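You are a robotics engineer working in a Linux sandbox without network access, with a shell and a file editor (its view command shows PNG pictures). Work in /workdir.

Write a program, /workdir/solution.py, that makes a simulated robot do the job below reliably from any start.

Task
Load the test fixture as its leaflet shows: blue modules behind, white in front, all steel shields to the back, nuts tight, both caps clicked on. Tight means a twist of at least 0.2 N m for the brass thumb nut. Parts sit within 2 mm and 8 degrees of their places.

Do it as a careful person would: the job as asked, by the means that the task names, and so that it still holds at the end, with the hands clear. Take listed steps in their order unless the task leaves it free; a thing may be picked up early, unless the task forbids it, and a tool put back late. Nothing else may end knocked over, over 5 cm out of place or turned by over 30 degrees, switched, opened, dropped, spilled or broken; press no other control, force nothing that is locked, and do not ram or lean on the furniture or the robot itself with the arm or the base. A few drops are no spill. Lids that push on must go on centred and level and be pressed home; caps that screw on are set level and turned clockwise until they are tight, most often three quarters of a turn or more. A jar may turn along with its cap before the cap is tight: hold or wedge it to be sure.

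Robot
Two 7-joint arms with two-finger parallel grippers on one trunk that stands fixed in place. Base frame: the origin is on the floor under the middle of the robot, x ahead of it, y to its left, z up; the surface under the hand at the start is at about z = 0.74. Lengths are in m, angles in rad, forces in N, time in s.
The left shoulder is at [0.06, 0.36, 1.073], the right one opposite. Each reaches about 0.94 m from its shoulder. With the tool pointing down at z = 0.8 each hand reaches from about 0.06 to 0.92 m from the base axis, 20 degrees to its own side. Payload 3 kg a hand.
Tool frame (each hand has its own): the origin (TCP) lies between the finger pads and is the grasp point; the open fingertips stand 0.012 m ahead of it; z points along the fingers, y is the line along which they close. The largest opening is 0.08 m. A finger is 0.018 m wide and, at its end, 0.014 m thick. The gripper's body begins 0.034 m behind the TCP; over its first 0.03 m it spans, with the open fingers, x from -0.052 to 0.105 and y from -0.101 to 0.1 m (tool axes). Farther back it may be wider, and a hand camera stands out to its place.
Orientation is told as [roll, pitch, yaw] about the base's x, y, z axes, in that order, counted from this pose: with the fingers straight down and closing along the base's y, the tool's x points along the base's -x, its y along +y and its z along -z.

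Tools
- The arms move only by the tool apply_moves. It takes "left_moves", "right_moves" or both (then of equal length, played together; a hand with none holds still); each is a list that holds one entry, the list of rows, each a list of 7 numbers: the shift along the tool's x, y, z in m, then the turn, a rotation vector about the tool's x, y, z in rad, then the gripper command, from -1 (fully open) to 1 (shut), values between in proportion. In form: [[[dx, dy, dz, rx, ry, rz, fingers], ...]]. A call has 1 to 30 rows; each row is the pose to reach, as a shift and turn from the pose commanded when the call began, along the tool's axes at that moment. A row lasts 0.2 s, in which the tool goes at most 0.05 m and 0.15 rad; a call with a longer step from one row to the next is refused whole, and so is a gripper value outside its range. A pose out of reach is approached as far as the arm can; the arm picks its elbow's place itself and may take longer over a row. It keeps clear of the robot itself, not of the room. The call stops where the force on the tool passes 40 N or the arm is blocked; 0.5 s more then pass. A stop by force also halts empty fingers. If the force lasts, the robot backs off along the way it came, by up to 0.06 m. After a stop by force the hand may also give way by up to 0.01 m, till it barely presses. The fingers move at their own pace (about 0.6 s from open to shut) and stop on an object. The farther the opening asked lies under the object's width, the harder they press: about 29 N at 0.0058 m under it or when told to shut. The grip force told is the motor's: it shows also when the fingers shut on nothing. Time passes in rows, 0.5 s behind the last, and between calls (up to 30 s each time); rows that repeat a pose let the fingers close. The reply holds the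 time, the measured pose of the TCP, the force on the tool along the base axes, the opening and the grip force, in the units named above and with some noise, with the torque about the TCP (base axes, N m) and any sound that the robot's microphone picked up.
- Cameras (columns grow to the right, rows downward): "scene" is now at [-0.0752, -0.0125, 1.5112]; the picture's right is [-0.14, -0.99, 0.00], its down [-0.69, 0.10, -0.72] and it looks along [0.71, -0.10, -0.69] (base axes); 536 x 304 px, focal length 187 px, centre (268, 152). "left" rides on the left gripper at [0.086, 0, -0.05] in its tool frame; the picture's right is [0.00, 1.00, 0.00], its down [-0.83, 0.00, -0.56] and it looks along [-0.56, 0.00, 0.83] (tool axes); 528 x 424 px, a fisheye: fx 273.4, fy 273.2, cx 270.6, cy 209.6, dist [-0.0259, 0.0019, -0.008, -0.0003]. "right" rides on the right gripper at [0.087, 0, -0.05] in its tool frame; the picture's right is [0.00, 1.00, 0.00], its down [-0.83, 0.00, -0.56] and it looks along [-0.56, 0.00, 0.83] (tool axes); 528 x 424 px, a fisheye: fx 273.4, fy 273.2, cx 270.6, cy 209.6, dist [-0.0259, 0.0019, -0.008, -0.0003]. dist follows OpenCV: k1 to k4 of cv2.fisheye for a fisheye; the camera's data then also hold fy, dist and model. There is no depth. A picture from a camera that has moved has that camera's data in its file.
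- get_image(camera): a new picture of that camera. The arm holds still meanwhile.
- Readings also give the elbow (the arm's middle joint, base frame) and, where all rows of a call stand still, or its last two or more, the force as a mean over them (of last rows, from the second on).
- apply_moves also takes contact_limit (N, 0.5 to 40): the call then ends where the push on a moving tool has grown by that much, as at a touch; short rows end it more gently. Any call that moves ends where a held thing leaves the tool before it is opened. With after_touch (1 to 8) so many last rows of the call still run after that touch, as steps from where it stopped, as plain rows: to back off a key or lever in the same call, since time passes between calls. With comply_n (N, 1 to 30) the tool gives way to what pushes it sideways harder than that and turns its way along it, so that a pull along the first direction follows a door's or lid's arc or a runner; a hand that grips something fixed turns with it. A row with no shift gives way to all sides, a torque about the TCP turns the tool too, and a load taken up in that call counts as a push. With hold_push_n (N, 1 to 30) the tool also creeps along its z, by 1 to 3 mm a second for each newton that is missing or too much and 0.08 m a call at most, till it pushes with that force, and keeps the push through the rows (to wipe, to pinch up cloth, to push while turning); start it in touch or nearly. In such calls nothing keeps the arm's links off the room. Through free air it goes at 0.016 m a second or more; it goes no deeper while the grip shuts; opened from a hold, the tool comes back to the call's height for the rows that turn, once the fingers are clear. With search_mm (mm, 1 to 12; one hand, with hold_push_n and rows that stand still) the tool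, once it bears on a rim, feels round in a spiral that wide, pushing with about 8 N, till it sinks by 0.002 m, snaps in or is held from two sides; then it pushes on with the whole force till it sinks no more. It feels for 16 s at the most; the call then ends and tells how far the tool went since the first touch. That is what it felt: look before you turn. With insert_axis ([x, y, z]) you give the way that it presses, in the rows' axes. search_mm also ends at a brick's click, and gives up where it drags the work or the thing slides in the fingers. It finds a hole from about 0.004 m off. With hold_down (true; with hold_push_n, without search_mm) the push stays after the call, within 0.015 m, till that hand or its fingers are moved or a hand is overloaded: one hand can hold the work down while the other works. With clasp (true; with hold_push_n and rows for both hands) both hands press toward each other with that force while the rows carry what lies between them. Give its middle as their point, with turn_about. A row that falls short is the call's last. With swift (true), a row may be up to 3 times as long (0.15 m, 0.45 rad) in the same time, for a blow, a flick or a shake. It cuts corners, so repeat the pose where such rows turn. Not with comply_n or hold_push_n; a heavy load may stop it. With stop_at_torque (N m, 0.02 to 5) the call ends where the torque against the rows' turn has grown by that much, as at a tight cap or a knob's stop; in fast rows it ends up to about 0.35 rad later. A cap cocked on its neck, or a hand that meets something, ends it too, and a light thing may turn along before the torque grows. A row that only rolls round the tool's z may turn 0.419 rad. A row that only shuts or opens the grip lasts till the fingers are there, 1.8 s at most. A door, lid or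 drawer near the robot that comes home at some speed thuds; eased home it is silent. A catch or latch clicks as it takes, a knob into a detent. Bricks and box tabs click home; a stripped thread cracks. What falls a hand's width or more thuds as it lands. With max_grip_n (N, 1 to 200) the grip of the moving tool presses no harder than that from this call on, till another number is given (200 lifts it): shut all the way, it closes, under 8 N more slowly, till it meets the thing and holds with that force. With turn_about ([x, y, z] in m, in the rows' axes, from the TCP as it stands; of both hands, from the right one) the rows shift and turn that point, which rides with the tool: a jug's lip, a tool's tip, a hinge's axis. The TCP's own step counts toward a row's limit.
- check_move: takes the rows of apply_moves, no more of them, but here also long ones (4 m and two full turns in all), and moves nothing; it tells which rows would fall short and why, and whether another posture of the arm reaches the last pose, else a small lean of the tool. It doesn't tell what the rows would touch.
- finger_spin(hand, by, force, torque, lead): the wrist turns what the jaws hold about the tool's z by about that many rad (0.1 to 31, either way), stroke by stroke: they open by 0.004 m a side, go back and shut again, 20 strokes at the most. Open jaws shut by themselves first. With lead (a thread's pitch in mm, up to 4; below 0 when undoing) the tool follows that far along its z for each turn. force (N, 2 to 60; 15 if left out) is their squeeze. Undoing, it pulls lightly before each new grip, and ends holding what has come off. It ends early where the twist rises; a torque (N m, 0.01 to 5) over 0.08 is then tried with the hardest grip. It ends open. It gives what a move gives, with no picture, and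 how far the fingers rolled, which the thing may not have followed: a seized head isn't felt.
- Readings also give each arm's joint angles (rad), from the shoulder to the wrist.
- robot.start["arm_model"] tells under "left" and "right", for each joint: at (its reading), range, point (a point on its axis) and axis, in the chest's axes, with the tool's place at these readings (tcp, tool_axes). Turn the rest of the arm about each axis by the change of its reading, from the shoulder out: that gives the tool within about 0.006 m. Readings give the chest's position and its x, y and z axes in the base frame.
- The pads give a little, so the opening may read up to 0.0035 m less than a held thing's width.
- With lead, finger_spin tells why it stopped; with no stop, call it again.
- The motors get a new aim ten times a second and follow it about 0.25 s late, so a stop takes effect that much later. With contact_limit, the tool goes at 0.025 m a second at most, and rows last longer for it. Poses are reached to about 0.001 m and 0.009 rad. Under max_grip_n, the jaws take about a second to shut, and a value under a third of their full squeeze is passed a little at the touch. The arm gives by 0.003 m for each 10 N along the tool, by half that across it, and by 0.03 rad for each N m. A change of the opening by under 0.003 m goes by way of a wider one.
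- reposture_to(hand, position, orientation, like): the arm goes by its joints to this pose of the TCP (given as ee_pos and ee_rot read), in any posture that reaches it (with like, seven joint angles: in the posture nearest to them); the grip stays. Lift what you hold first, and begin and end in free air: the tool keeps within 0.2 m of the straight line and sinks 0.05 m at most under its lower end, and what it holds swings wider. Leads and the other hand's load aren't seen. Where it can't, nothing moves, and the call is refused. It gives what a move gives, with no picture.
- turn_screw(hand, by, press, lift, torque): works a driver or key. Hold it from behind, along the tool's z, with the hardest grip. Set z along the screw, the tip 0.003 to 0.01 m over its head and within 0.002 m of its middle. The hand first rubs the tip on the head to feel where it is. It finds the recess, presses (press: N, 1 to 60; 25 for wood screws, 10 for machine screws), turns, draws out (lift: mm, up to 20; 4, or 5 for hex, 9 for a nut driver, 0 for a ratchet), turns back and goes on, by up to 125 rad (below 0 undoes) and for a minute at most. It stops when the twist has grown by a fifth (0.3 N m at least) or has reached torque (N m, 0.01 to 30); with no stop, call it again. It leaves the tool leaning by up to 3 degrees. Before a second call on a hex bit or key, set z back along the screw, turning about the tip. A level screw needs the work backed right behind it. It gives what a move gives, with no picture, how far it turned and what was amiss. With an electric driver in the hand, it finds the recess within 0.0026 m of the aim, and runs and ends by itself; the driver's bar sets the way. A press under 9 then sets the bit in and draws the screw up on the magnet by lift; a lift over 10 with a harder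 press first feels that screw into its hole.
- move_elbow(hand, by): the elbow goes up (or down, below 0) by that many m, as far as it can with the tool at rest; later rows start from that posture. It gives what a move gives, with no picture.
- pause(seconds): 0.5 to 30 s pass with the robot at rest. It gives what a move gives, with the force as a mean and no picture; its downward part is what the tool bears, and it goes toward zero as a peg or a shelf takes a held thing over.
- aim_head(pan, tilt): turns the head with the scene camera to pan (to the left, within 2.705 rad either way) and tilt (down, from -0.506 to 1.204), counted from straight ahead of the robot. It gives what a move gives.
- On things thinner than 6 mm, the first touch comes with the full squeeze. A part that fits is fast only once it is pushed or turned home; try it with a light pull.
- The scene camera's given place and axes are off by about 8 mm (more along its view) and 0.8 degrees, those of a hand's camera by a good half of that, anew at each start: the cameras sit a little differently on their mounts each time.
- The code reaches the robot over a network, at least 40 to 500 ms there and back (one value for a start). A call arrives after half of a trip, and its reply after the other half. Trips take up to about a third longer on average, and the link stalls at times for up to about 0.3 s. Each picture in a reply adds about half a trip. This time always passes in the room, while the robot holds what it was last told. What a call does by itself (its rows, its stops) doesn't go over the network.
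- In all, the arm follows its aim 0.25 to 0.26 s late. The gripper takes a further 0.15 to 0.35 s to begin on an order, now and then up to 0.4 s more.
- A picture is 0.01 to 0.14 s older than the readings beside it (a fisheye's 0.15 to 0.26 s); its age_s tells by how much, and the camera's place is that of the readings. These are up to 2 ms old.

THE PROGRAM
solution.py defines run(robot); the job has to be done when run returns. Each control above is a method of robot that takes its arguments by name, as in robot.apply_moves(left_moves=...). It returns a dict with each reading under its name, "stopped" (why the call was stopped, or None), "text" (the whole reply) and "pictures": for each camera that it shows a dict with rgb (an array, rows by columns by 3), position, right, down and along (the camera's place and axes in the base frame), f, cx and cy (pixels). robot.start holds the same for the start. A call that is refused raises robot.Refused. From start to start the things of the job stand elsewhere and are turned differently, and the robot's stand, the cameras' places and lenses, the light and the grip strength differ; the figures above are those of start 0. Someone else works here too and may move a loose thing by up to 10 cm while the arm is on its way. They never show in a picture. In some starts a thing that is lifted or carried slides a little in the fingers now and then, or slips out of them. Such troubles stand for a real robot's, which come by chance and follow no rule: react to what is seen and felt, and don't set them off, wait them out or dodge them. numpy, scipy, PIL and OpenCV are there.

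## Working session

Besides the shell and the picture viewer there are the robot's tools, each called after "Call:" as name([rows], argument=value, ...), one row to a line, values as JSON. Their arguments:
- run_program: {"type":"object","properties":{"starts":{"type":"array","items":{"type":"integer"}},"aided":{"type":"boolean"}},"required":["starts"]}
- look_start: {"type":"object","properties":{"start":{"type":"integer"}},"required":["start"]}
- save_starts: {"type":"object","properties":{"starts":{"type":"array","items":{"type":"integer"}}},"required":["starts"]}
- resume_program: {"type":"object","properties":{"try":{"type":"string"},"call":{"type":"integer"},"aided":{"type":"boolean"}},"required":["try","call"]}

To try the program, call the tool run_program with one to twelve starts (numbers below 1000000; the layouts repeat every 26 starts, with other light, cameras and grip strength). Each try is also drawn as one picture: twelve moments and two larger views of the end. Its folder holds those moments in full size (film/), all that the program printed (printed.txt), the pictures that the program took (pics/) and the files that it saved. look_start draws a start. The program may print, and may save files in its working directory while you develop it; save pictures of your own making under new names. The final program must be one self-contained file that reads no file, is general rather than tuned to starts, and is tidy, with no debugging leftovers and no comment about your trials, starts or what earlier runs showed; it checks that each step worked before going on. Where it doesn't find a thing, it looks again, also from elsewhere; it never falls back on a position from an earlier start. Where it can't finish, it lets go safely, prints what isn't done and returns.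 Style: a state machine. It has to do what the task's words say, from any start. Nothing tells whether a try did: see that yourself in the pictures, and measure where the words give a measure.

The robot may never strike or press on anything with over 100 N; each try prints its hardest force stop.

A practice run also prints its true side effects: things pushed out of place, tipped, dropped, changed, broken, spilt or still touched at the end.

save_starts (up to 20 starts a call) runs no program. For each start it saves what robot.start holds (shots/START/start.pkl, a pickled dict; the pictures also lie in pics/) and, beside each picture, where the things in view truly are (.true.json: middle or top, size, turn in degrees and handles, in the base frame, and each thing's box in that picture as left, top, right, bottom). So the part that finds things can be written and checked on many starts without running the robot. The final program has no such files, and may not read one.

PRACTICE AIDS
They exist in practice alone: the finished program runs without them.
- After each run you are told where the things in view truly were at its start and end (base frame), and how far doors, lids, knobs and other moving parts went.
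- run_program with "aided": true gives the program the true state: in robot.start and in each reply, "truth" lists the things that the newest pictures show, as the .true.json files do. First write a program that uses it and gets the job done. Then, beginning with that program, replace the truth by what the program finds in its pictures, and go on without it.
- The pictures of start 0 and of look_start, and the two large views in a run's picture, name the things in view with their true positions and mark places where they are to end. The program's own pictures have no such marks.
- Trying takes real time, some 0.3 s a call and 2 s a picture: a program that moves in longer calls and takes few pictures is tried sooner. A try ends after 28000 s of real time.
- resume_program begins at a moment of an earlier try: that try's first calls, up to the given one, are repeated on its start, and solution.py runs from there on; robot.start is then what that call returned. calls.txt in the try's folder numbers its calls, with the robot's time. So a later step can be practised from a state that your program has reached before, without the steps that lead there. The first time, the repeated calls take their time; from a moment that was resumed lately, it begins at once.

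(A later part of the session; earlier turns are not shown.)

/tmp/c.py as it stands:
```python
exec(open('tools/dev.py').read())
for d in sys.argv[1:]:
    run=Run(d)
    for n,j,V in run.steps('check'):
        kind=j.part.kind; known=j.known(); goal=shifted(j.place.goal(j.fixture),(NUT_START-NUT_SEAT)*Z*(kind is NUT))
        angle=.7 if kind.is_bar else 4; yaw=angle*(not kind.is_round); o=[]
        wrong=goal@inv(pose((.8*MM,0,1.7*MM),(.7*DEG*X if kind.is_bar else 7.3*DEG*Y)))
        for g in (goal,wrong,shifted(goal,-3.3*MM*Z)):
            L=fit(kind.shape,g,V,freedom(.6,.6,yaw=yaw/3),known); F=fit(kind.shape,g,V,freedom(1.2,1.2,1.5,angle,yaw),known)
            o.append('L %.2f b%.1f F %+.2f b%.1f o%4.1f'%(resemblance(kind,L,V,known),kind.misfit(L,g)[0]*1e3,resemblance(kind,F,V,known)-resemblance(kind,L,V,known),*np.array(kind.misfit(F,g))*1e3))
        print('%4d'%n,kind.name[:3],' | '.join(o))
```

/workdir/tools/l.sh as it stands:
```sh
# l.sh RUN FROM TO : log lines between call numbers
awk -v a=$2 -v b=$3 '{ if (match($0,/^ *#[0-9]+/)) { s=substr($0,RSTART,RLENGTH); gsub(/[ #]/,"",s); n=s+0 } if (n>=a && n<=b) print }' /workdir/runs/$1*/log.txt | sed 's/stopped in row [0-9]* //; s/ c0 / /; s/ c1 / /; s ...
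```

```bash
cd /workdir && cat src/7_job.py
```

```text
# ------------------------------------------------------------------------------------------- the job

NOTHING = np.zeros((0, 3))
CAP_SEAT, NUT_SEAT = 1.3 * MM, 27 * MM          # over the plate
NUT_TRAVEL = 6 * MM                             # from the top of the thread down to the seat
SURE, POSSIBLE = .62, .36                       # resemblances


class Part:
    """A part, with its pose as last seen."""

    def __init__(self, kind, T):
        self.kind, self.pose = kind, T


class Place:
    """Where a part belongs on the fixture. A module's place moves with its nest bar, which has some play."""

    def __init__(self, name, kind, position, nest=None):
        self.name, self.kind, self.position, self.nest = f'{name} {kind.name}', kind, np.array(position), nest
        self.part = None
        self.fast = not kind.is_round      # nuts and caps have yet to be made fast
        self.fastenings = 0
        self.done = False
        self.attempts, self.tried = 0, []

    def goal(self, fixture):
        if self.nest:
            return self.nest.part.pose @ pose(self.position - self.nest.position)
        return fixture @ pose(self.position)


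def leaflet_steps():
    rows = (('back', BACK_ROW), ('front', FRONT_ROW))
    nests = [Place(row, NEST, (x, 0, 0)) for row, x in rows]
    return (nests
            + [Place(f'no. {number}', kind, nest.position + (0, y, 8 * MM), nest)
               for kind, nest in zip((BLUE, WHITE), nests) for number, y in enumerate(POCKETS_Y, 1)]
            + [Place(row, CONTACT, (x, 0, 17 * MM)) for row, x in rows]
            + [Place(f'{row} {side}', NUT, (x, y, NUT_SEAT)) for row, x in rows for side, y in (('right', -STUD_Y), ('left', STUD_Y))]
            + [Place('left', RED, (0, TERMINAL_Y, CAP_SEAT)), Place('right', YELLOW, (0, -TERMINAL_Y, CAP_SEAT))])


class Job:
    """The state machine. Each state is a method that returns the next one."""
    MAX_ATTEMPTS = 24

    def __init__(self, robot):
        self.link = Link(robot)
        self.arms = [Arm(self.link, 'left'), Arm(self.link, 'right')]      # the first is at work, the other waits
        self.places = leaflet_steps()
        self.fixture, self.inset, self.furniture, self.parts = None, None, [], []
        self.first_views, self.calibrated, self.reviewed = [], False, False
        self.place, self.part, self.carry = self.places[0], None, None
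        self.holding, self.in_hand, self.doubted, self.disturbed = False, None, False, False

    def run(self):
        state = self.begin
        while state:
            try:
                state = state()
            except (Trouble, self.link.robot.Refused) as trouble:
                print(f'{self.place.name}: {trouble}')
                self.place.attempts += 1
                state = self.recover if self.place.attempts < self.MAX_ATTEMPTS else self.finish
            except CannotFinish as reason:
                print(f'Cannot go on: {reason}')
                state = self.finish

    # --- what is known

    @property
    def arm(self):
        return self.arms[0]

    def other_parts(self):
        return [(part.kind.shape, part.pose) for part in self.parts if part is not self.part]

    def seated_parts(self):
        return [place.part for place in self.places if place.part]

    def known(self):
        """All that a picture may show and that is not the part in question."""
        return [(MARKINGS, self.fixture)] + [thing for thing in self.furniture if thing[0] is LEAFLET] + self.other_parts()

    def relief(self, with_part=False):
        if self.fixture is None:
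            return Relief(TABLE_Z, [])
        part = [(self.part.kind.shape, self.part.pose)] if with_part and self.part and not self.holding else []
        return Relief(origin(self.fixture)[2] - PLATE_HEIGHT, [(FIXTURE, self.fixture)] + self.furniture + self.other_parts() + part)

    # --- moving and looking

    def travel(self, arm, goal, rest=4, exactly=True):
        carrying = self.holding and arm is self.arm
        load = apply(inv(self.carry.grasp), self.part.kind.cloud) if carrying else NOTHING
        poses = route(arm, goal, self.relief(with_part=True), load)
        stopped = arm.follow(poses + poses[-1:] + arm.way(poses[-1], goal, .02) + [goal] * rest)
        if self.holding:
            self.check_hold(stopped)
        if stopped and (exactly or stopped != arm.FELL_SHORT):
            raise Trouble(f'the {arm.side} arm stopped: {stopped}')

    def use(self, arm):
        """Makes room for this arm by sending the other one home."""
        self.arms.sort(key=lambda other: other is not arm)
        self.send_home(self.arms[1])

    def send_home(self, arm):
        if norm(origin(arm.aim) - origin(arm.home)) > .03:
            self.travel(arm, arm.home, rest=2)
            if abs(arm.read('joint angles')[2]) > .6:
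                arm.unwind()

    def picture_from(self, arm, T):
        self.travel(arm, T, exactly=False)
        return arm.picture()

    def look_at_part(self, avoid=NOTHING):
        kind = self.part.kind
        target, distance = apply(self.part.pose, kind.middle), .18 if kind.is_bar else .125
        arm, pair = viewpoints(self.arms, target, distance, self.relief(with_part=True), avoid)
        self.use(arm)
        return [self.picture_from(arm, T) for T in pair]

    def overview(self):
        """Pictures of the whole table, from a little elsewhere each time."""
        views, offset = [], RANDOM.uniform(-.02, .02, 3) * (self.place.attempts > 0)
        for arm in list(self.arms):
            self.use(arm)
            arm.opening = arm.FULL_OPENING
            own = [self.picture_from(arm, tool_pose(offset + (x, arm.sign * y - .03, .96)))
                   for x, y in ((.66, .36), (.8, .34), (.76, .1), (.66, .08))]
            arm.balance = colour_balance(own)
            views += own
        return views

    def check_hold(self, stopped):
        if (stopped and 'left the tool' in stopped) or self.arm.width < 4 * MM:
            self.holding = False
            self.part.pose = self.arm.pose @ inv(self.carry.grasp)
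            cloud = apply(self.part.pose, self.part.kind.cloud)
            self.part.pose = shifted(self.part.pose, min(0, self.relief().support(cloud) - cloud[:, 2].min()) * Z)
            raise Trouble('the part slipped out of the fingers')

    def lower(self, goal, push, step=2 * MM):
        """Goes straight down towards the goal, gently; tells how far over it the tool stays."""
        over = shifted(goal, (origin(self.arm.aim) - origin(goal)) * Z)
        stopped = self.arm.follow([over] + self.arm.way(over, goal, step) + [goal], free=False, contact_limit=push)
        if self.holding:
            self.check_hold(stopped)
        return (origin(self.arm.pose) - origin(goal))[2]

    def reach_round(self, goal):
        if self.lower(goal, push=5, step=3.5 * MM) > 2.5 * MM:
            raise Trouble('the fingers met something on the way down')

    def withdraw(self):
        self.arm.move(shifted(self.arm.aim, .03 * Z), step=.01, free=False)

    def heard_click(self):
        """Whether the last sound of a cap was that of going on."""
        sounds = [sound for sound in self.link.sounds if any(word in sound for word in ('snap', 'click', 'pop'))]
        return bool(sounds) and 'pop' not in sounds[-1]

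    def let_go(self):
        self.part.pose = self.arm.pose @ inv(self.carry.grasp)
        self.holding = False
        self.arm.grip(self.carry.opening)
        self.withdraw()

    # --- states: getting to know the table

    def begin(self):
        for arm in self.arms:
            arm.unwind()
        return self.locate

    def locate(self):
        views = self.overview()
        self.fixture, self.inset = find_fixture(views), find_table(views)
        self.furniture = find_furniture(views, self.fixture, self.inset)
        self.first_views = views
        return self.calibrate

    def calibrate(self):
        views, target, relief = [], apply(self.fixture, 12 * MM * X), self.relief()
        for arm in list(self.arms):
            self.use(arm)
            for distance, heading, pitch in ((.15, 45, 0), (.17, 0, 22), (.13, -5, 5), (.16, -45, 25), (.16, -100, 15),
                                             (.14, -170, 0), (.14, -170, -25)):
                T = arm.viewpoint(target, distance, arm.sign * heading * DEG, pitch * DEG)
                if arm.reaches(T) and relief.depth(apply(T, PALM), True) < -.03:
                    views.append(self.picture_from(arm, T))
        views += [view for view in self.first_views if view.sees(target)]
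        self.fixture, quality = calibrate(self.fixture, views, self.arms)
        if quality < .5:
            raise Trouble('the pictures of the fixture do not agree')
        self.calibrated = True
        return self.survey

    def survey(self):
        views = self.overview()
        self.parts = [part for part in self.parts if part is self.part or part in self.seated_parts()]
        self.part, self.disturbed, self.inset = None, False, find_table(views)
        self.furniture = find_furniture(views, self.fixture, self.inset)
        places, relief = Relief.CELLS[::2, ::2][self.inset[::2, ::2] > 4 * MM], self.relief()
        for fallen, kind in itertools.product((False, True), (NEST, CONTACT, BLUE, NUT, WHITE, RED, YELLOW)):
            missing = sum(place.kind is kind for place in self.places) - sum(part.kind is kind for part in self.parts)
            if missing:
                sightings = find_parts(kind, views, places, relief, self.known(), missing, fallen)
                self.parts += [Part(kind, T) for match, T in sightings if match > (.25 if fallen else .45)]
        return self.choose

    # --- states: one part after the other

    def choose(self):
        waiting = [place for place in self.places if not place.done]
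        if not waiting:
            return self.finish
        self.place = waiting[0]
        if self.place.kind is CONTACT and not self.reviewed:
            return self.review
        self.part = self.place.part
        if self.part:
            return self.check
        parts = [part for part in self.parts if part.kind is self.place.kind and part not in self.seated_parts()]
        if not parts:
            self.place.attempts += 5
            raise Trouble('the part is not in sight')
        self.part = min(parts, key=lambda part: norm(origin(part.pose) - origin(self.fixture)) - 10 * origin(part.pose)[2])
        return self.inspect

    def review(self):
        """Has all modules checked once more before the contact bars cover them."""
        self.reviewed = True
        for place in self.places:
            place.done &= not place.nest
        return self.choose

    def inspect(self):
        kind, believed, known, relief = self.part.kind, self.part.pose, self.known(), self.relief()
        views = self.look_at_part()
        T = level_pose(kind, believed, views, relief, known)
        sightings = [(resemblance(kind, T, views, known), T)]
        places = Relief.CELLS[::2, ::2][self.inset[::2, ::2] > 4 * MM]
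        places = places[norm(places - origin(believed)[:2]) < (.2 if kind.is_bar else .11)]
        for fallen in (False, True):
            if max(match for match, _ in sightings) < SURE:
                sightings += find_parts(kind, views, places, relief, known, 1, fallen)
        match, T = max(sightings, key=first_item)
        if match < POSSIBLE:
            self.parts.remove(self.part)
            self.part = None
            raise Trouble('the part is not where it was')
        self.part.pose = T
        self.place.attempts += .5
        moved = norm(apply(T, kind.middle) - apply(believed, kind.middle))
        self.doubted &= moved < 1.5 * MM
        if moved > .025:
            self.disturbed = True
            raise Trouble('the part lies elsewhere than it did')
        return self.plan

    def plan(self):
        kind, goal = self.part.kind, self.place.goal(self.fixture)
        planner = Planner(self.arms, self.relief(), self.inset, kind, self.part.pose, self.place.tried)
        if tilt_of(self.part.pose) > 45 * DEG:
            self.carry = planner.right()
        else:
            self.carry = planner.bring(shifted(goal, NUT_TRAVEL * Z * (kind is NUT)))
        if not self.carry:
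            self.place.attempts += 3
            raise Trouble('no hand can take the part where it lies')
        return self.pick

    def pick(self):
        carry, kind, T = self.carry, self.part.kind, self.part.pose
        self.use(carry.arm)
        self.arm.opening = carry.opening
        self.travel(self.arm, shifted(T @ carry.grasp, .024 * Z))
        view = self.arm.picture()
        seen = fit(kind.shape, T, [view], freedom(2, 2), self.known())
        pixels_off = norm(view.project(origin(seen)) - view.project(origin(T)))
        if not self.doubted and (pixels_off > 5 or resemblance(kind, seen, [view], self.known()) < POSSIBLE):
            self.doubted = True
            raise Trouble('the part seems to have been moved')
        self.doubted = False
        self.reach_round(T @ carry.grasp)
        self.arm.grip(0)
        if abs(self.arm.width - carry.width) > (3 * MM if tilt_of(T) < 45 * DEG else .7 * carry.width):
            raise Trouble('the fingers did not close on the part as planned')
        offset = origin(inv(carry.grasp) @ inv(T) @ self.arm.pose)
        carry.grasp = carry.grasp @ pose(offset * [1, 0, 1])
        self.holding = True
        if carry.final and not kind.is_bar:
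            self.in_hand = self.arm.picture()
        return self.transport

    def transport(self):
        kind, over = self.part.kind, self.carry.target @ self.carry.grasp
        if not self.carry.final:
            self.travel(self.arm, shifted(over, 12 * MM * Z), rest=2)
            return self.set_down
        self.travel(self.arm, shifted(over, (kind.entry + (17 * MM if kind.is_bar else 5 * MM)) * Z))
        return self.align if kind.is_bar else self.check_grasp

    def set_down(self):
        self.lower(self.carry.target @ self.carry.grasp, push=6)
        self.let_go()
        self.carry = None
        return self.inspect

    def check_grasp(self):
        slid = slide_between(self.in_hand, self.arm.picture(), self.part.kind, inv(self.carry.grasp), self.other_parts())
        if slid > 3.5 + 2 * len(self.place.tried):
            raise Trouble('the part has slid in the fingers')
        return self.insert

    def align(self):
        """Measures how the bar hangs in the hand, with the other hand's camera at its far end."""
        kind, believed = self.part.kind, self.arm.pose @ inv(self.carry.grasp)
        ends = apply(believed, np.outer([-1, 1], STUD_Y * Y) + kind.middle)
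        far_end = ends[norm(ends - origin(self.arm.pose)).argmax()]
        other, pair = viewpoints(self.arms[1:], far_end, .14, self.relief(), apply(self.arm.pose, PALM))
        views = [self.picture_from(other, U) for U in pair]
        self.send_home(other)
        views.append(self.arm.picture())
        self.check_hold(None)
        T = hanging_pose(kind, believed, self.arm.pose, views)
        match = resemblance(kind, T, views, ())
        self.carry.grasp = inv(T) @ self.arm.pose
        tool = self.carry.target @ self.carry.grasp
        if match < POSSIBLE or not (self.arm.reaches(tool, 2 * MM) and self.relief().admits(shifted(tool, 2 * MM * Z), self.carry.opening)):
            raise Trouble('the bar has slid in the fingers')
        self.carry.rounds += 1
        swung = norm(apply(T, kind.corners) - apply(believed, kind.corners)).max()
        return self.transport if swung > 9 * MM and self.carry.rounds < 3 else self.insert

    def insert(self):
        """Lowers the part into its place. Where it catches, the next try goes where it has not been yet."""
        kind, tool = self.part.kind, self.carry.target @ self.carry.grasp
        offsets = grid(np.linspace(-2, 2, 11), np.linspace(-2, 2, 11), [0]).reshape(-1, 3) * MM
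        promise = np.exp(-(norm(offsets) / (1.6 * MM)) ** 2)
        self.link.sounds.clear()
        for _ in range(1 if kind.is_bar else 6):
            aim = shifted(tool, offsets[promise.argmax()])
            self.check_hold(self.arm.move(shifted(aim, kind.entry * Z), step=.006, rest=4))
            short = self.lower(shifted(aim, -kind.press * Z), kind.push) - kind.press
            if kind.slack < short < kind.entry / 2:
                short = self.lower(shifted(aim, -kind.press * Z), 1.5 * kind.push) - kind.press
            if short < kind.slack:
                self.let_go()
                self.place.part, self.part.pose = self.part, self.carry.target
                self.place.fast = self.heard_click() if kind in (RED, YELLOW) else kind is not NUT
                return self.check
            promise *= 1 - .9 * np.exp(-(norm((offsets + origin(tool) - origin(self.arm.pose))[:, :2]) / MM) ** 2)
        if kind.is_bar and self.carry.rounds < 4:
            return self.transport
        raise Trouble('the part does not go in')

    def check(self):
        """Looks whether the part sits in its place; if it seems not to, also from elsewhere."""
        place, kind, views = self.place, self.part.kind, []
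        for _ in range(2):
            views += self.look_at_part(avoid=np.array([view.eye for view in views]).reshape(-1, 3))
            if place.nest:
                nest = place.nest.part
                nest.pose = fit(NEST.shape, nest.pose, views, freedom(.4, .4, yaw=.1), self.known())
            goal = place.goal(self.fixture)
            match, T = max((seated_pose(kind, shifted(goal, rise * Z), views, self.known())
                            for rise in ((0, NUT_TRAVEL / 2, NUT_TRAVEL) if kind.is_round else (0,))), key=first_item)
            beside, over = kind.misfit(T, goal)
            if match > POSSIBLE and beside < 2.8 * MM and over < (11 * MM if kind.is_round else 2.2 * MM):
                self.part.pose = T if kind.is_round else flat_pose(apply(T, kind.middle), goal[2, 3], T)
                place.fast &= over < 2.5 * MM
                return self.tick_off if place.fast or place.fastenings == 2 else self.fasten
        place.part = None
        raise Trouble('the part does not sit in its place')

    def fasten(self):
        self.place.fast = self.tighten_nut() if self.part.kind is NUT else self.press_cap()
        self.place.fastenings += 1
        self.withdraw()
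        return self.check

    def tighten_nut(self):
        arm, stroke = nut_stroke(self.arms, origin(self.place.goal(self.fixture)), self.relief())
        self.use(arm)
        arm.opening = Spanner.OPENING
        self.travel(arm, shifted(stroke[0], .022 * Z))
        self.reach_round(stroke[0])
        return Spanner(arm, stroke).tighten()

    def press_cap(self):
        """Presses the cap home with the tips of the shut fingers."""
        top = self.part.kind.bounds[1, 2] + FINGERS[:, 2].max()
        tool = tool_pose(apply(self.place.goal(self.fixture), top * Z))
        self.use(self.arm if self.arm.reaches(tool) else self.arms[1])
        self.arm.opening = 0
        self.travel(self.arm, shifted(tool, .02 * Z))
        self.lower(shifted(tool, -(7.5 + 2.5 * self.place.fastenings) * MM * Z), push=25)
        return self.heard_click()

    def tick_off(self):
        self.place.done, self.carry = True, None
        return self.choose

    # --- states: when something went wrong, and the end

    def recover(self):
        if self.holding:
            self.put_back()
        elif self.arm.opening == 0:
            self.arm.grip(max(self.arm.width + 10 * MM, 20 * MM))
        if self.carry:
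            self.place.tried.append(self.carry)
            self.carry = None
        if not self.calibrated:
            return self.locate
        if self.disturbed or not self.part:
            return self.survey
        return self.check if self.place.part else self.inspect

    def put_back(self):
        tool = self.part.pose @ self.carry.grasp
        self.travel(self.arm, shifted(tool, 12 * MM * Z), rest=2)
        self.lower(tool, push=6)
        self.let_go()

    def finish(self):
        for step in (lambda: self.holding and self.put_back(), lambda: self.arm.grip(self.arm.width + 10 * MM),
                     lambda: self.send_home(self.arms[1]), lambda: self.send_home(self.arm)):
            try:
                step()
            except (Trouble, self.link.robot.Refused) as trouble:
                print(f'While clearing the hands: {trouble}')
        waiting = [place.name for place in self.places if not (place.done and place.fast)]
        print(f'Not done: {", ".join(waiting)}.' if waiting else 'The fixture is loaded.')


def run(robot):
    Job(robot).run()
```

```bash
cd /workdir && cat tools/dev.py tools/devwrap.py tools/ed.py tools/drops.py tools/s.py
```

```text
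import glob,pickle,sys,os,time
for _f in sorted(glob.glob('/workdir/src/[0-9]*.py')): exec(compile(open(_f).read(),_f,'exec'))
np.set_printoptions(precision=2,suppress=True,linewidth=200)
def replies(d):
    if not os.path.isdir(d): d=sorted(glob.glob('/workdir/runs/%s*'%d))[-1] if not os.path.isdir('/workdir/runs/'+d) else '/workdir/runs/'+d
    f=open(d+'/replies.pkl','rb'); out=[]
    while True:
        try: out.append(pickle.load(f))
        except Exception: return out
class Dummy: pass
def views_of(d):
    R=replies(d); rb=Dummy(); rb.start=R[0][2]; link=Link(rb); arms={s:Arm(link,s) for s in('left','right')}; V=[]
    for i,(n,kw,r) in enumerate(R):
        if n=='get_image':
            v=View(r['pictures'][kw['camera']],arms[kw['camera']]); v.truth=r.get('truth'); v.n=i; v.raw=r['pictures'][kw['camera']]['rgb']; V.append(v)
        elif n!='check_move': link.readings=r
    return V,arms
def save(f,ims,cols):
    ims=[np.clip(i,0,255).astype(np.uint8) for i in ims]; ims=[np.dstack([i]*3) if i.ndim==2 else i for i in ims]
    H=max(i.shape[0] for i in ims); W=max(i.shape[1] for i in ims)
    ims=[cv2.copyMakeBorder(np.ascontiguousarray(i),0,H-i.shape[0]+2,0,W-i.shape[1]+2,0) for i in ims]
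    while len(ims)%cols: ims.append(ims[0]*0)
    cv2.imwrite(f,np.vstack([np.hstack(ims[i:i+cols]) for i in range(0,len(ims),cols)])[...,::-1])
def crop(v,centre,half=50,sc=3,pts=(),text='',halfy=None):
    halfy=halfy or half; c=v.project(np.asarray(centre)); M=np.array([[-sc,0,sc*(half+c[0])],[0,-sc,sc*(halfy+c[1])]],float)
    im=cv2.warpAffine(np.asarray(v.raw),M,(int(2*half*sc),int(2*halfy*sc)),flags=cv2.INTER_CUBIC); im=(255*(im/255.)**.75).astype(np.uint8)
    for P,col in zip(pts,[(255,0,255),(0,255,255),(255,255,0),(255,0,0)]*9):
        for u in v.project(P)@M[:,:2].T+M[:,2]: cv2.circle(im,(int(round(u[0])),int(round(u[1]))),1,col,-1)
    cv2.putText(im,text,(3,12),0,.42,(255,255,0)); return im
exec(open('/workdir/tools/devwrap.py').read().split('def _wrap')[0]); np.set_printoptions(precision=2)
def states(d):
    f=open(sorted(glob.glob('/workdir/runs/%s*'%d))[0]+'/states.pkl','rb'); out=[]
    while True:
        try: out.append(pickle.load(f))
        except Exception: return out
class Run:
    def __init__(s,d):
        s.dir=sorted(glob.glob('/workdir/runs/%s*'%d))[0]; s.V,s.A=views_of(s.dir); s.S=states(d)
        for side,mount,bal,*_ in s.S[-1][2]['arms']: s.A[side].mount,s.A[side].balance=mount,bal
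        s.F=s.S[-1][2]['fixture']
    def views(s,a,b): return [v for v in s.V if a<v.n<=b]
    def job(s,n,name=None):
        st=[x for x in s.S if x[0]==n and name in (None,x[1])][-1]; rb=Dummy(); rb.start=s.A['left'].link.readings; j=Job(rb); j.arms=list(s.A.values()); _load(j,st[2],np.load(s.dir+'/inset.npy').astype(float)); return j
    def steps(s,name):
        for a,b in zip(s.S,s.S[1:]+[(1e9,)]):
            if a[1]==name: yield a[0],s.job(a[0],name),s.views(a[0],b[0])
def overlay(kind,T,v,c=None,h=None,text='',size=130):
    c=apply(T,kind.middle) if c is None else c; h=(h or 7)/norm(v.eye-c); e=Edges(kind.shape,T,v,3); return crop(v,c,h,size/h,[apply(T,e.points)],halfy=h*.75,text=text)


# ---- development wrapper
import pickle as _pk, sys as _sys, time as _time, traceback as _tb
np.set_printoptions(precision=1, suppress=True, linewidth=200)
class _Rec:
    def __init__(s, robot):
        s._r = robot; s.Refused = robot.Refused; s._f = open('replies.pkl', 'wb'); s.n = 0; s.truth = None
        s.start = robot.start if 'left_ee_pos' in robot.start else robot.pause(seconds=.5)
        _pk.dump(('start', {}, dict(s.start)), s._f); s.last = s.start
    def __getattr__(s, name):
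        def f(**kw):
            r = getattr(s._r, name)(**kw); s.n += 1; s.last = r
            if name == 'get_image': s.truth = r.get('truth')
            if (r.get('stopped') and 'torque g' not in r['stopped']) or r.get('heard'): print('      #%d' % s.n, (r.get('stopped') or '')[:44], r.get('heard') or '', *[r.get(k[:-5] + 'wrist_force') for k in kw if k.endswith('moves')])
            _pk.dump((name, kw, {k: v for k, v in r.items() if k != 'text'}), s._f); s._f.flush(); return r
        return f
_K = dict(NEST=NEST, CONTACT=CONTACT, BLUE=BLUE, WHITE=WHITE, NUT=NUT, RED=RED, YELLOW=YELLOW); _N = {id(v): k for k, v in _K.items()}
def _dump(j):
    ix = lambda p: j.parts.index(p) if p in j.parts else None
    return dict(fixture=j.fixture, fur=[(s is LEAFLET, T) for s, T in j.furniture], parts=[(_N[id(p.kind)], p.pose) for p in j.parts], part=ix(j.part), flags=dict(reviewed=j.reviewed, calibrated=j.calibrated, holding=j.holding),
                places=[{k: (ix(v) if k == 'part' else v) for k, v in p.__dict__.items() if k not in ('kind', 'nest', 'tried')} for p in j.places], place=j.places.index(j.place), arms=[(a.side, a.mount, a.balance, a.opening, a.aim) for a in j.arms],
                carry=j.carry and {k: (v.side if k == 'arm' else v) for k, v in j.carry.__dict__.items()})
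def _load(j, d, inset):
    j.fixture = d['fixture']; j.furniture = [(LEAFLET if l else TRAY, T) for l, T in d['fur']]; j.parts = [Part(_K[k], T) for k, T in d['parts']]; get = lambda i: None if i is None else j.parts[i]; j.part = get(d['part'])
    for p, q in zip(j.places, d['places']): p.__dict__.update(q); p.part = get(p.part)
    j.place = j.places[d['place']]; A = {a.side: a for a in j.arms}; j.arms = [A[a[0]] for a in d['arms']]; j.inset = inset; j.__dict__.update(d['flags'])
    for a, q in zip(j.arms, d['arms']): a.mount, a.balance, a.opening, a.aim = q[1:]
    if d['carry']: j.carry = Carry.__new__(Carry); j.carry.__dict__.update(d['carry']); j.carry.arm = A[j.carry.arm]
def _true(kind, T):
    c = apply(T, kind.middle); L = [t for t in REC.truth or [] if all(w in t['name'] for w in kind.name.split()) and norm(np.array(t['centre']) - c) < .03]
    return 'at %s yaw %.1f tilt %.1f' % (c * 1e3, heading_of(T[:3, 0]) / DEG, tilt_of(T) / DEG) + ''.join(' TRUE%s y%.0f t%.0f' % ((np.array(t['centre']) - c) * 1e3, t['yaw'] + 90, t['tilt']) for t in L)
def _wrap(name):
    f = getattr(Job, name)
    def g(j):
        n = REC.n; part = j.part; t = _time.process_time(); fr = []
        try: _SF.write(_pk.dumps((n, name, _dump(j)))); _SF.flush()
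        except Exception as e: print('  dump failed', e)
        def tr(frame, ev, arg): fr.append(frame); _sys.settrace(None)
        try:
            _sys.settrace(tr); return f(j)
        finally:
            L = fr[0].f_locals
            o = ['%s=%.2f' % (k, L[k] * m) for k, m in (('match', 1), ('pixels_off', 1), ('slid', 1), ('short', 1e3), ('beside', 1e3), ('over', 1e3)) if k in L and np.ndim(L[k]) == 0 and name != 'survey']
            if name in ('insert', 'check') and L.get('_'): o.append('TRIES %d' % (L['_'] + 1))
            if name == 'tick_off': print(j.place.name, 'done')
            if name == 'fasten': o.append(str(j.place.fast))
            if name in ('inspect', 'check') and part: o.append(_true(part.kind, part.pose))
            if name in ('align', 'check_grasp'): o.append(_true(part.kind, j.arm.pose @ inv(j.carry.grasp)))
            if name == 'pick': o.append('w %.1f g %.0f' % (j.arm.width * 1e3, j.arm.read('grip_force')))
            if name == 'calibrate': o.append('%s %.1f' % (origin(j.fixture) * 1e3, heading_of(j.fixture[:3, 0]) * 1e3))
            if name == 'survey': o.append(' '.join(_N[id(p.kind)][:2] + ('!' if tilt_of(p.pose) > .01 else '') for p in j.parts if p not in j.seated_parts()) + ' fur %d' % len(j.furniture)); np.save('inset.npy', j.inset.astype(np.float16))
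            if name == 'plan' and j.carry:
                c = j.carry; G = c.grasp; o.append('%s %s head %.0f z %s at %s -> %s %.0f' % (c.arm.side, 'final' if c.final else 'via', heading_of((part.pose @ G)[:3, 1]) / DEG - 90, np.arcsin(G[:2, 2]) / DEG, origin(G) * 1e3, origin(c.target)[:2] * 1e3, heading_of(c.target[:3, 0]) / DEG))
            if o: print('  #%d-%d t%.0f c%.0f %s' % (n, REC.n, j.link.readings['time_s'], _time.process_time() - t, name), *o)
    setattr(Job, name, g)
_run = run
def run(robot):
    global REC, _SF
    for _n in 'begin locate calibrate survey choose inspect plan pick transport set_down check_grasp align insert check fasten recover review tick_off'.split():
        if hasattr(Job, _n): _wrap(_n)
    _t, _u, _w = Spanner.tighten, Spanner.turn, Spanner.wrench
    def turn(s, poses, **kw):
        r = _u(s, poses, **kw); s.log.append('rW'['swift' in kw] + '!' * r); return r
    def wrench(s):
        r = _w(s); s.log.append('w%.0f' % (100 * r)); return r
    Spanner.wrench = wrench
    def tighten(s):
        s.log = []
        try: return _t(s)
        finally: print('    tighten', s.arm.side, len(s.stroke) * 3, 'turns %.1f' % s.turns, *[x for x in s.log if x[0] != 'r' or '!' in x])
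    Spanner.tighten, Spanner.turn = tighten, turn
    REC = _Rec(robot); _SF = open('states.pkl', 'wb'); out = _sys.stdout; _sys.stdout = open('log.txt', 'w', buffering=1)
    try: _run(REC)
    except Exception: print(_tb.format_exc())
    finally: print('cpu', round(_time.process_time()), 'calls', REC.n); _sys.stdout = out
def sub(p,a,b):
    p=[f for f in __import__('glob').glob('/workdir/src/%s*'%p)][0] if len(p)<3 else p
    s=open(p).read(); assert s.count(a)==1,(p,a,s.count(a)); open(p,'w').write(s.replace(a,b))
def between(p,a,b,new):
    p=[f for f in __import__('glob').glob('/workdir/src/%s*'%p)][0] if len(p)<3 else p
    s=open(p).read(); i=s.index(a); j=s.index(b,i) if b else len(s); open(p,'w').write(s[:i]+new+s[j:])

# ---- practice: a short job with deliberate drops
_steps = leaflet_steps
def leaflet_steps():
    P = _steps(); keep = ['back nest bar', 'front nest bar', 'no. 3 blue module', 'no. 4 blue module', 'no. 2 white module', 'back contact bar', 'back left thumb nut', 'left red cap']
    if not DROP: keep = ['back nest bar', 'back contact bar', 'back left thumb nut', 'back right thumb nut', 'left red cap', 'right yellow cap']
    return sorted([p for p in P if p.name in keep], key=lambda p: keep.index(p.name))
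_transport, _choose, _run2 = Job.transport, Job.choose, run
def choose(j):
    j.reviewed = True; r = _choose(j)
    if j.place.kind is NUT and not j.place.part and not j.place.attempts:
        j.part = max([p for p in j.parts if p.kind is NUT and p not in j.seated_parts()], key=lambda p: p.pose[1, 3])
    return r
def transport(j):
    if not DROP or getattr(j.place, 'dropped', 0) or j.place.name == 'back nest bar' or not (j.carry.final or RND.random() < .3): return _transport(j)
    j.place.dropped = 1; kind = j.part.kind
    poses = route(j.arm, shifted(j.carry.target @ j.carry.grasp, (kind.entry + .012) * Z), j.relief(), apply(inv(j.carry.grasp), kind.cloud))
    k = max(2, int(len(poses) * RND.uniform(.3, 1.))); j.arm.follow(poses[:k]); tip = RND.random() < .4
    if tip:
        T = shifted(j.arm.aim, .03 * Z); U = T @ pose(turn=(X * 50 if kind is CONTACT else Y * 55) * DEG)
        if j.arm.slack(U) > 0 and j.relief().depth(apply(U, PALM), True) < -.01: j.arm.follow([T, U, U])
        else: tip = False
    j.arm.opening = j.carry.opening; j.arm.follow([j.arm.aim] * 3 + ([] if tip else poses[k:k + 2])); j.arm.grip(0)
    print('DROP', j.place.name, 'tip' * tip, origin(j.arm.pose) * 1e3)
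    j.check_hold('left the tool')
Job.transport, Job.choose = transport, choose
def run(robot):
    global DROP, RND
    sig = [round(x, 3) for x in robot.start['pictures']['scene']['position']]
    DROP = sig not in NODROP; RND = np.random.default_rng(int(abs(sum(robot.start['pictures']['scene']['position'])) * 1e5))
    _run2(robot)
import sys,re,glob,collections
for d in sorted(sum([glob.glob('/workdir/runs/%s*'%a) for a in sys.argv[1:]],[])):
    L=open(d+'/log.txt').read().split('\n'); print('==',d.split('/')[-1],L[-2],'grip',next((l.split()[-1] for l in L if ' pick ' in l and not l.endswith('g 0')),''),next((l.split('calibrate')[1] for l in L if 'calibrate' in l),''),'picks',sum(' pick ' in l for l in L),'touch',sum('force on' in l for l in L),'retries',sum('TRIES' in l for l in L))
    last='';tt=[];n=''
    for l in L[:-2]:
        m=re.match(r'  #(\d+)',l); n=m.group(1) if m else n
        if l.startswith('    tighten'): w=l.split(); tt.append(w[4]+':'+''.join(w[5:]))
        elif not l.startswith(('  ','Traceback')) and l and not l.endswith('done') and l!=last: print('  #'+n,l[:110]); last=l
    print('  nuts',*tt,'| snaps',sum('snap' in l for l in L),'| other sounds',[l.strip()[:40] for l in L if re.search('pop|crack|thud',l)])
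```

```bash
cd /workdir && cat tools/mock.py tools/f.sh tools/c.py; ls; ls tries 2>/dev/null | tail -50; df -h /workdir | tail -1
```

```text
# ideal robot, blind: exercises the control flow
import pickle,glob,os,sys,random
src=open('/workdir/solution.py').read(); exec(compile(src,'solution.py','exec'))
f=open('/workdir/runs/025_start2/replies.pkl','rb'); R=[pickle.load(f) for _ in range(4)]; PIC=[r for n,k,r in R if n=='get_image'][0]['pictures']; PIC=list(PIC.values())[0]
f=open('/workdir/runs/025_start2/states.pkl','rb'); S=[pickle.load(f) for _ in range(4)][-1][2]; INSET=np.load('/workdir/runs/025_start2/inset.npy').astype(float)
P=float(sys.argv[1]) if sys.argv[1:] else 0
class Robot:
    class Refused(Exception): pass
    def __init__(s): s.start=dict(R[0][2]); s.r=dict(s.start); s.r.pop('pictures'); s.T={k:Arm(Link(s),k).pose for k in('left','right')}
    def get_image(s,camera): return {'pictures':{camera:PIC},'truth':[{'name':'x','centre':[0,0,0]}]}
    def reposture_to(s,hand,position,orientation,like):
        s.T[hand]=tool_pose(np.array(position)); r=s.r=dict(s.r); r[hand+'_ee_pos']=position; r[hand+'_ee_rot']=orientation; r['stopped']=None; return r
    def apply_moves(s,**kw):
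        k='left' if 'left_moves' in kw else 'right'; rows=np.array(kw[k+'_moves'][0]); d=np.diff(np.r_[np.zeros((1,7)),rows],axis=0); assert norm(d[:,:3]).max()<.05
        T=s.T[k]=s.T[k]@pose(rows[-1,:3],rows[-1,3:6]); r=s.r=dict(s.r); r[k+'_ee_pos']=origin(T); r[k+'_ee_rot']=Rotation.from_matrix(T[:3,:3]@np.diag([-1,1,-1])).as_euler('xyz')
        r['time_s']+=len(rows)*.2+.8; r[k+'_width']=(1-rows[-1,6])*.04 if rows[-1,6]<1 else J.carry.width if J.carry else .025; r['stopped']=None; r['heard']=None
        if 'stop_at_torque' in kw and random.random()<.4: r['stopped']='the torque grew'
        if 'contact_limit' in kw and random.random()<P: r['stopped']="row's line"; s.T[k]=shifted(T,.004*Z); r[k+'_ee_pos']=origin(s.T[k])
        if J.holding and random.random()<P/10: r['stopped']='left the tool'
        return r
def locate(j):
    global J; J=j
    j.fixture=S['fixture']; j.furniture=[(LEAFLET if l else TRAY,T) for l,T in S['fur']]; j.parts=[Part(_K[k],T) for k,T in S['loose']]; j.inset=INSET; j.calibrated=True; return j.choose
Job.locate=locate
fit=lambda shape,T,*a,**k:T
resemblance=lambda *a: .9 if random.random()>P else .3
slide_between=lambda *a:0.
find_parts=lambda kind,*a:[(.7,J.part.pose)]
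_pk=type('p',(),{'dump':staticmethod(lambda *a:0)})
os.makedirs('/tmp/mock',exist_ok=True); os.chdir('/tmp/mock'); run(Robot())
echo "== $1"; sh /workdir/tools/l.sh $1 $2 $3 ${4:-135} | grep -v '^ *File\|^ *[~^]\|^ *try\|^ *Job\|^ *state\|^ *n = \|Traceback\|_pickle\|^$\|^cpu' | sed 's/ tilt 0.0//; s/match=/m/; s/(right hand): //; s/(left hand): //; s/ t[0-9]* / /'
exec(open('/workdir/tools/dev.py').read())
R=replies(sys.argv[1]); rb=Dummy(); rb.start=R[0][2]; link=Link(rb); A={s:Arm(link,s) for s in('left','right')}
for i,(nm,kw,r) in enumerate(R):
    if nm!='apply_moves': continue
    s='left' if 'left_moves' in kw else 'right'; a=A[s]; T0=a.pose; t0=link.readings['time_s']; link.readings=r
    if int(sys.argv[2])<=i<=int(sys.argv[3]):
        rows=np.array(kw[s+'_moves'][0]); G=T0@pose(rows[-1,:3],rows[-1,3:6]); np.set_printoptions(precision=1)
        print(i,s[0],len(rows),'dt%.1f'%(r['time_s']-t0),origin(a.pose)*1e3,np.round(a.read('ee_rot')/DEG),'err',motion_between(G,a.pose)*1e3,'slack %.0f tw %.0f'%(a.slack(G)*1e3,a.twist(G)/DEG),'q',a.read('joint angles').round(2).tolist(),'F',a.force,'w%.1f'%(a.width*1e3),(r['stopped'] or '')[28:70])
cal0.npy
cal0i.npy
pics
runs
shots
solution.py
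src
start0
tools
view
/dev/vda        252G  9.8G   72G  13% /
```

```bash
cd /workdir && ls runs | sed 's/_start/ /' | awk '{a[$1]=a[$1]" "$2} END{for(k in a) print k, a[k]}' | sort | tail -9; grep -l DROP runs/*/log.txt | wc -l; for f in t7 t8; do echo "--- $f"; cat tools/$f.py; done
```

```text
028  1
029  1
030  11 16 2 3 4 6 8 9
031  12 7
032  28 29 32 34 35 37 38 39 42 44 47 51
033  44 51 52 53 56 57 59 62 64 66
034  44 51
035  104 105 106 107 108 109 110 111 112 113 114 115
036  116 117 118 119 120 121 122 123 124 125 127 128
8
--- t7
exec(open('tools/dev.py').read())
np.set_printoptions(precision=1)
for d in ('025_start1','025_start0'):
    R=Run(d); P=replies(R.dir); n=[x[0] for x in R.S if x[1]=='survey'][0]
    for a in R.A.values():
        m=a.mount; F,q=calibrate(R.F,[v for v in R.views(0,n) if v.arm is a and v.sees(origin(R.F))],[a]); print(a.side,origin(F)*1e3,round(heading_of(F[:3,0])*1e3,1),round(q,2),motion_between(m,a.mount)*1e3); a.mount=m
    for (n,name,st),nx in zip(R.S,R.S[1:]):
        if name=='insert' and st['loose'][st['part']][0] in('BLUE','WHITE'):
            c=st['carry']; T=c['target']@c['grasp']; s=c['arm']
            print(n,s[0],'pickyaw %.0f'%(heading_of(st['loose'][st['part']][1][:3,0])/DEG),*[(np.array(P[i][2][s+'_ee_pos'])-origin(T))*1e3 for i in range(n+1,nx[0]+1) if 'contact_limit' in P[i][1]])
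for i in (70,71,72,73,117,118,119,120,669,670,1326):
    n,kw,r=P[i]
    for s in('left','right'):
        if s+'_moves' in kw: print(i,s,len(kw[s+'_moves'][0]),r[s+'_ee_pos'],r[s+'_ee_rot'],np.array(r[s+'_joint angles']),r[s+'_elbow'])
--- t8
exec(open('tools/dev.py').read())
from scipy.optimize import least_squares
# bundle: free marks (screws, discs) + mounts + optional lens terms
R=Run(sys.argv[1]); V=R.views(0,65); F=R.F; arms=list(R.A.values())
marks=[(Shape(5).mark(circle(3.8),0),F@pose(np.array([x,y,.5])*MM),1) for x in (-10,140) for y in (-140,140)]+[(Shape(5).mark(circle(13),0).prism(circle(4),0,13,ends=(0,0)),F@pose([0,y,0]),1) for y in (-.055,.055)]
marks+=[(Shape(4).prism(circle(3),0,34,ends=(0,0)),F@pose([x,y,.002]),0) for x in (FRONT_ROW,BACK_ROW) for y in (-STUD_Y,STUD_Y)]
m0=[a.mount.copy() for a in arms]; f0={v:(v.focus.copy(),v.centre.copy()) for v in V}
for lens in (0,1):
    def adopt(x):
        for i,a in enumerate(arms): a.mount=m0[i]@pose(x[9*i:9*i+3]*1e-3,x[9*i+3:9*i+6]*1e-3)
        for v in V: i=arms.index(v.arm); v.focus=f0[v][0]*(1+lens*x[9*i+6]*1e-3); v.centre=f0[v][1]+lens*x[9*i+7:9*i+9]
        return [shifted(T,x[18+3*k:21+3*k]*1e-3*[1,1,z]) for k,(s,T,z) in enumerate(marks)]
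    x=np.zeros(18+3*len(marks))
    for it in range(3):
        Ts=adopt(x); E=[(k,e,*e.nearest(1.2)) for k,T in enumerate(Ts) for e in edges_in(V,marks[k][0],T,4,())]
        def res(x):
            Ts=adopt(x); return np.r_[np.concatenate([(dot(e.view.project(apply(Ts[k],e.points))-e.pixels,e.across)-o)*np.sqrt(m) for k,e,o,m in E]),x*.02]
        s=least_squares(res,x,loss='soft_l1',f_scale=.4,diff_step=None,max_nfev=6); x=s.x
    Ts=adopt(x); print('lens',lens,'cost',s.cost,len(s.fun)); print(x[:18].reshape(2,9)); print(np.array([origin(T) for T in Ts]).T*1e3)
```

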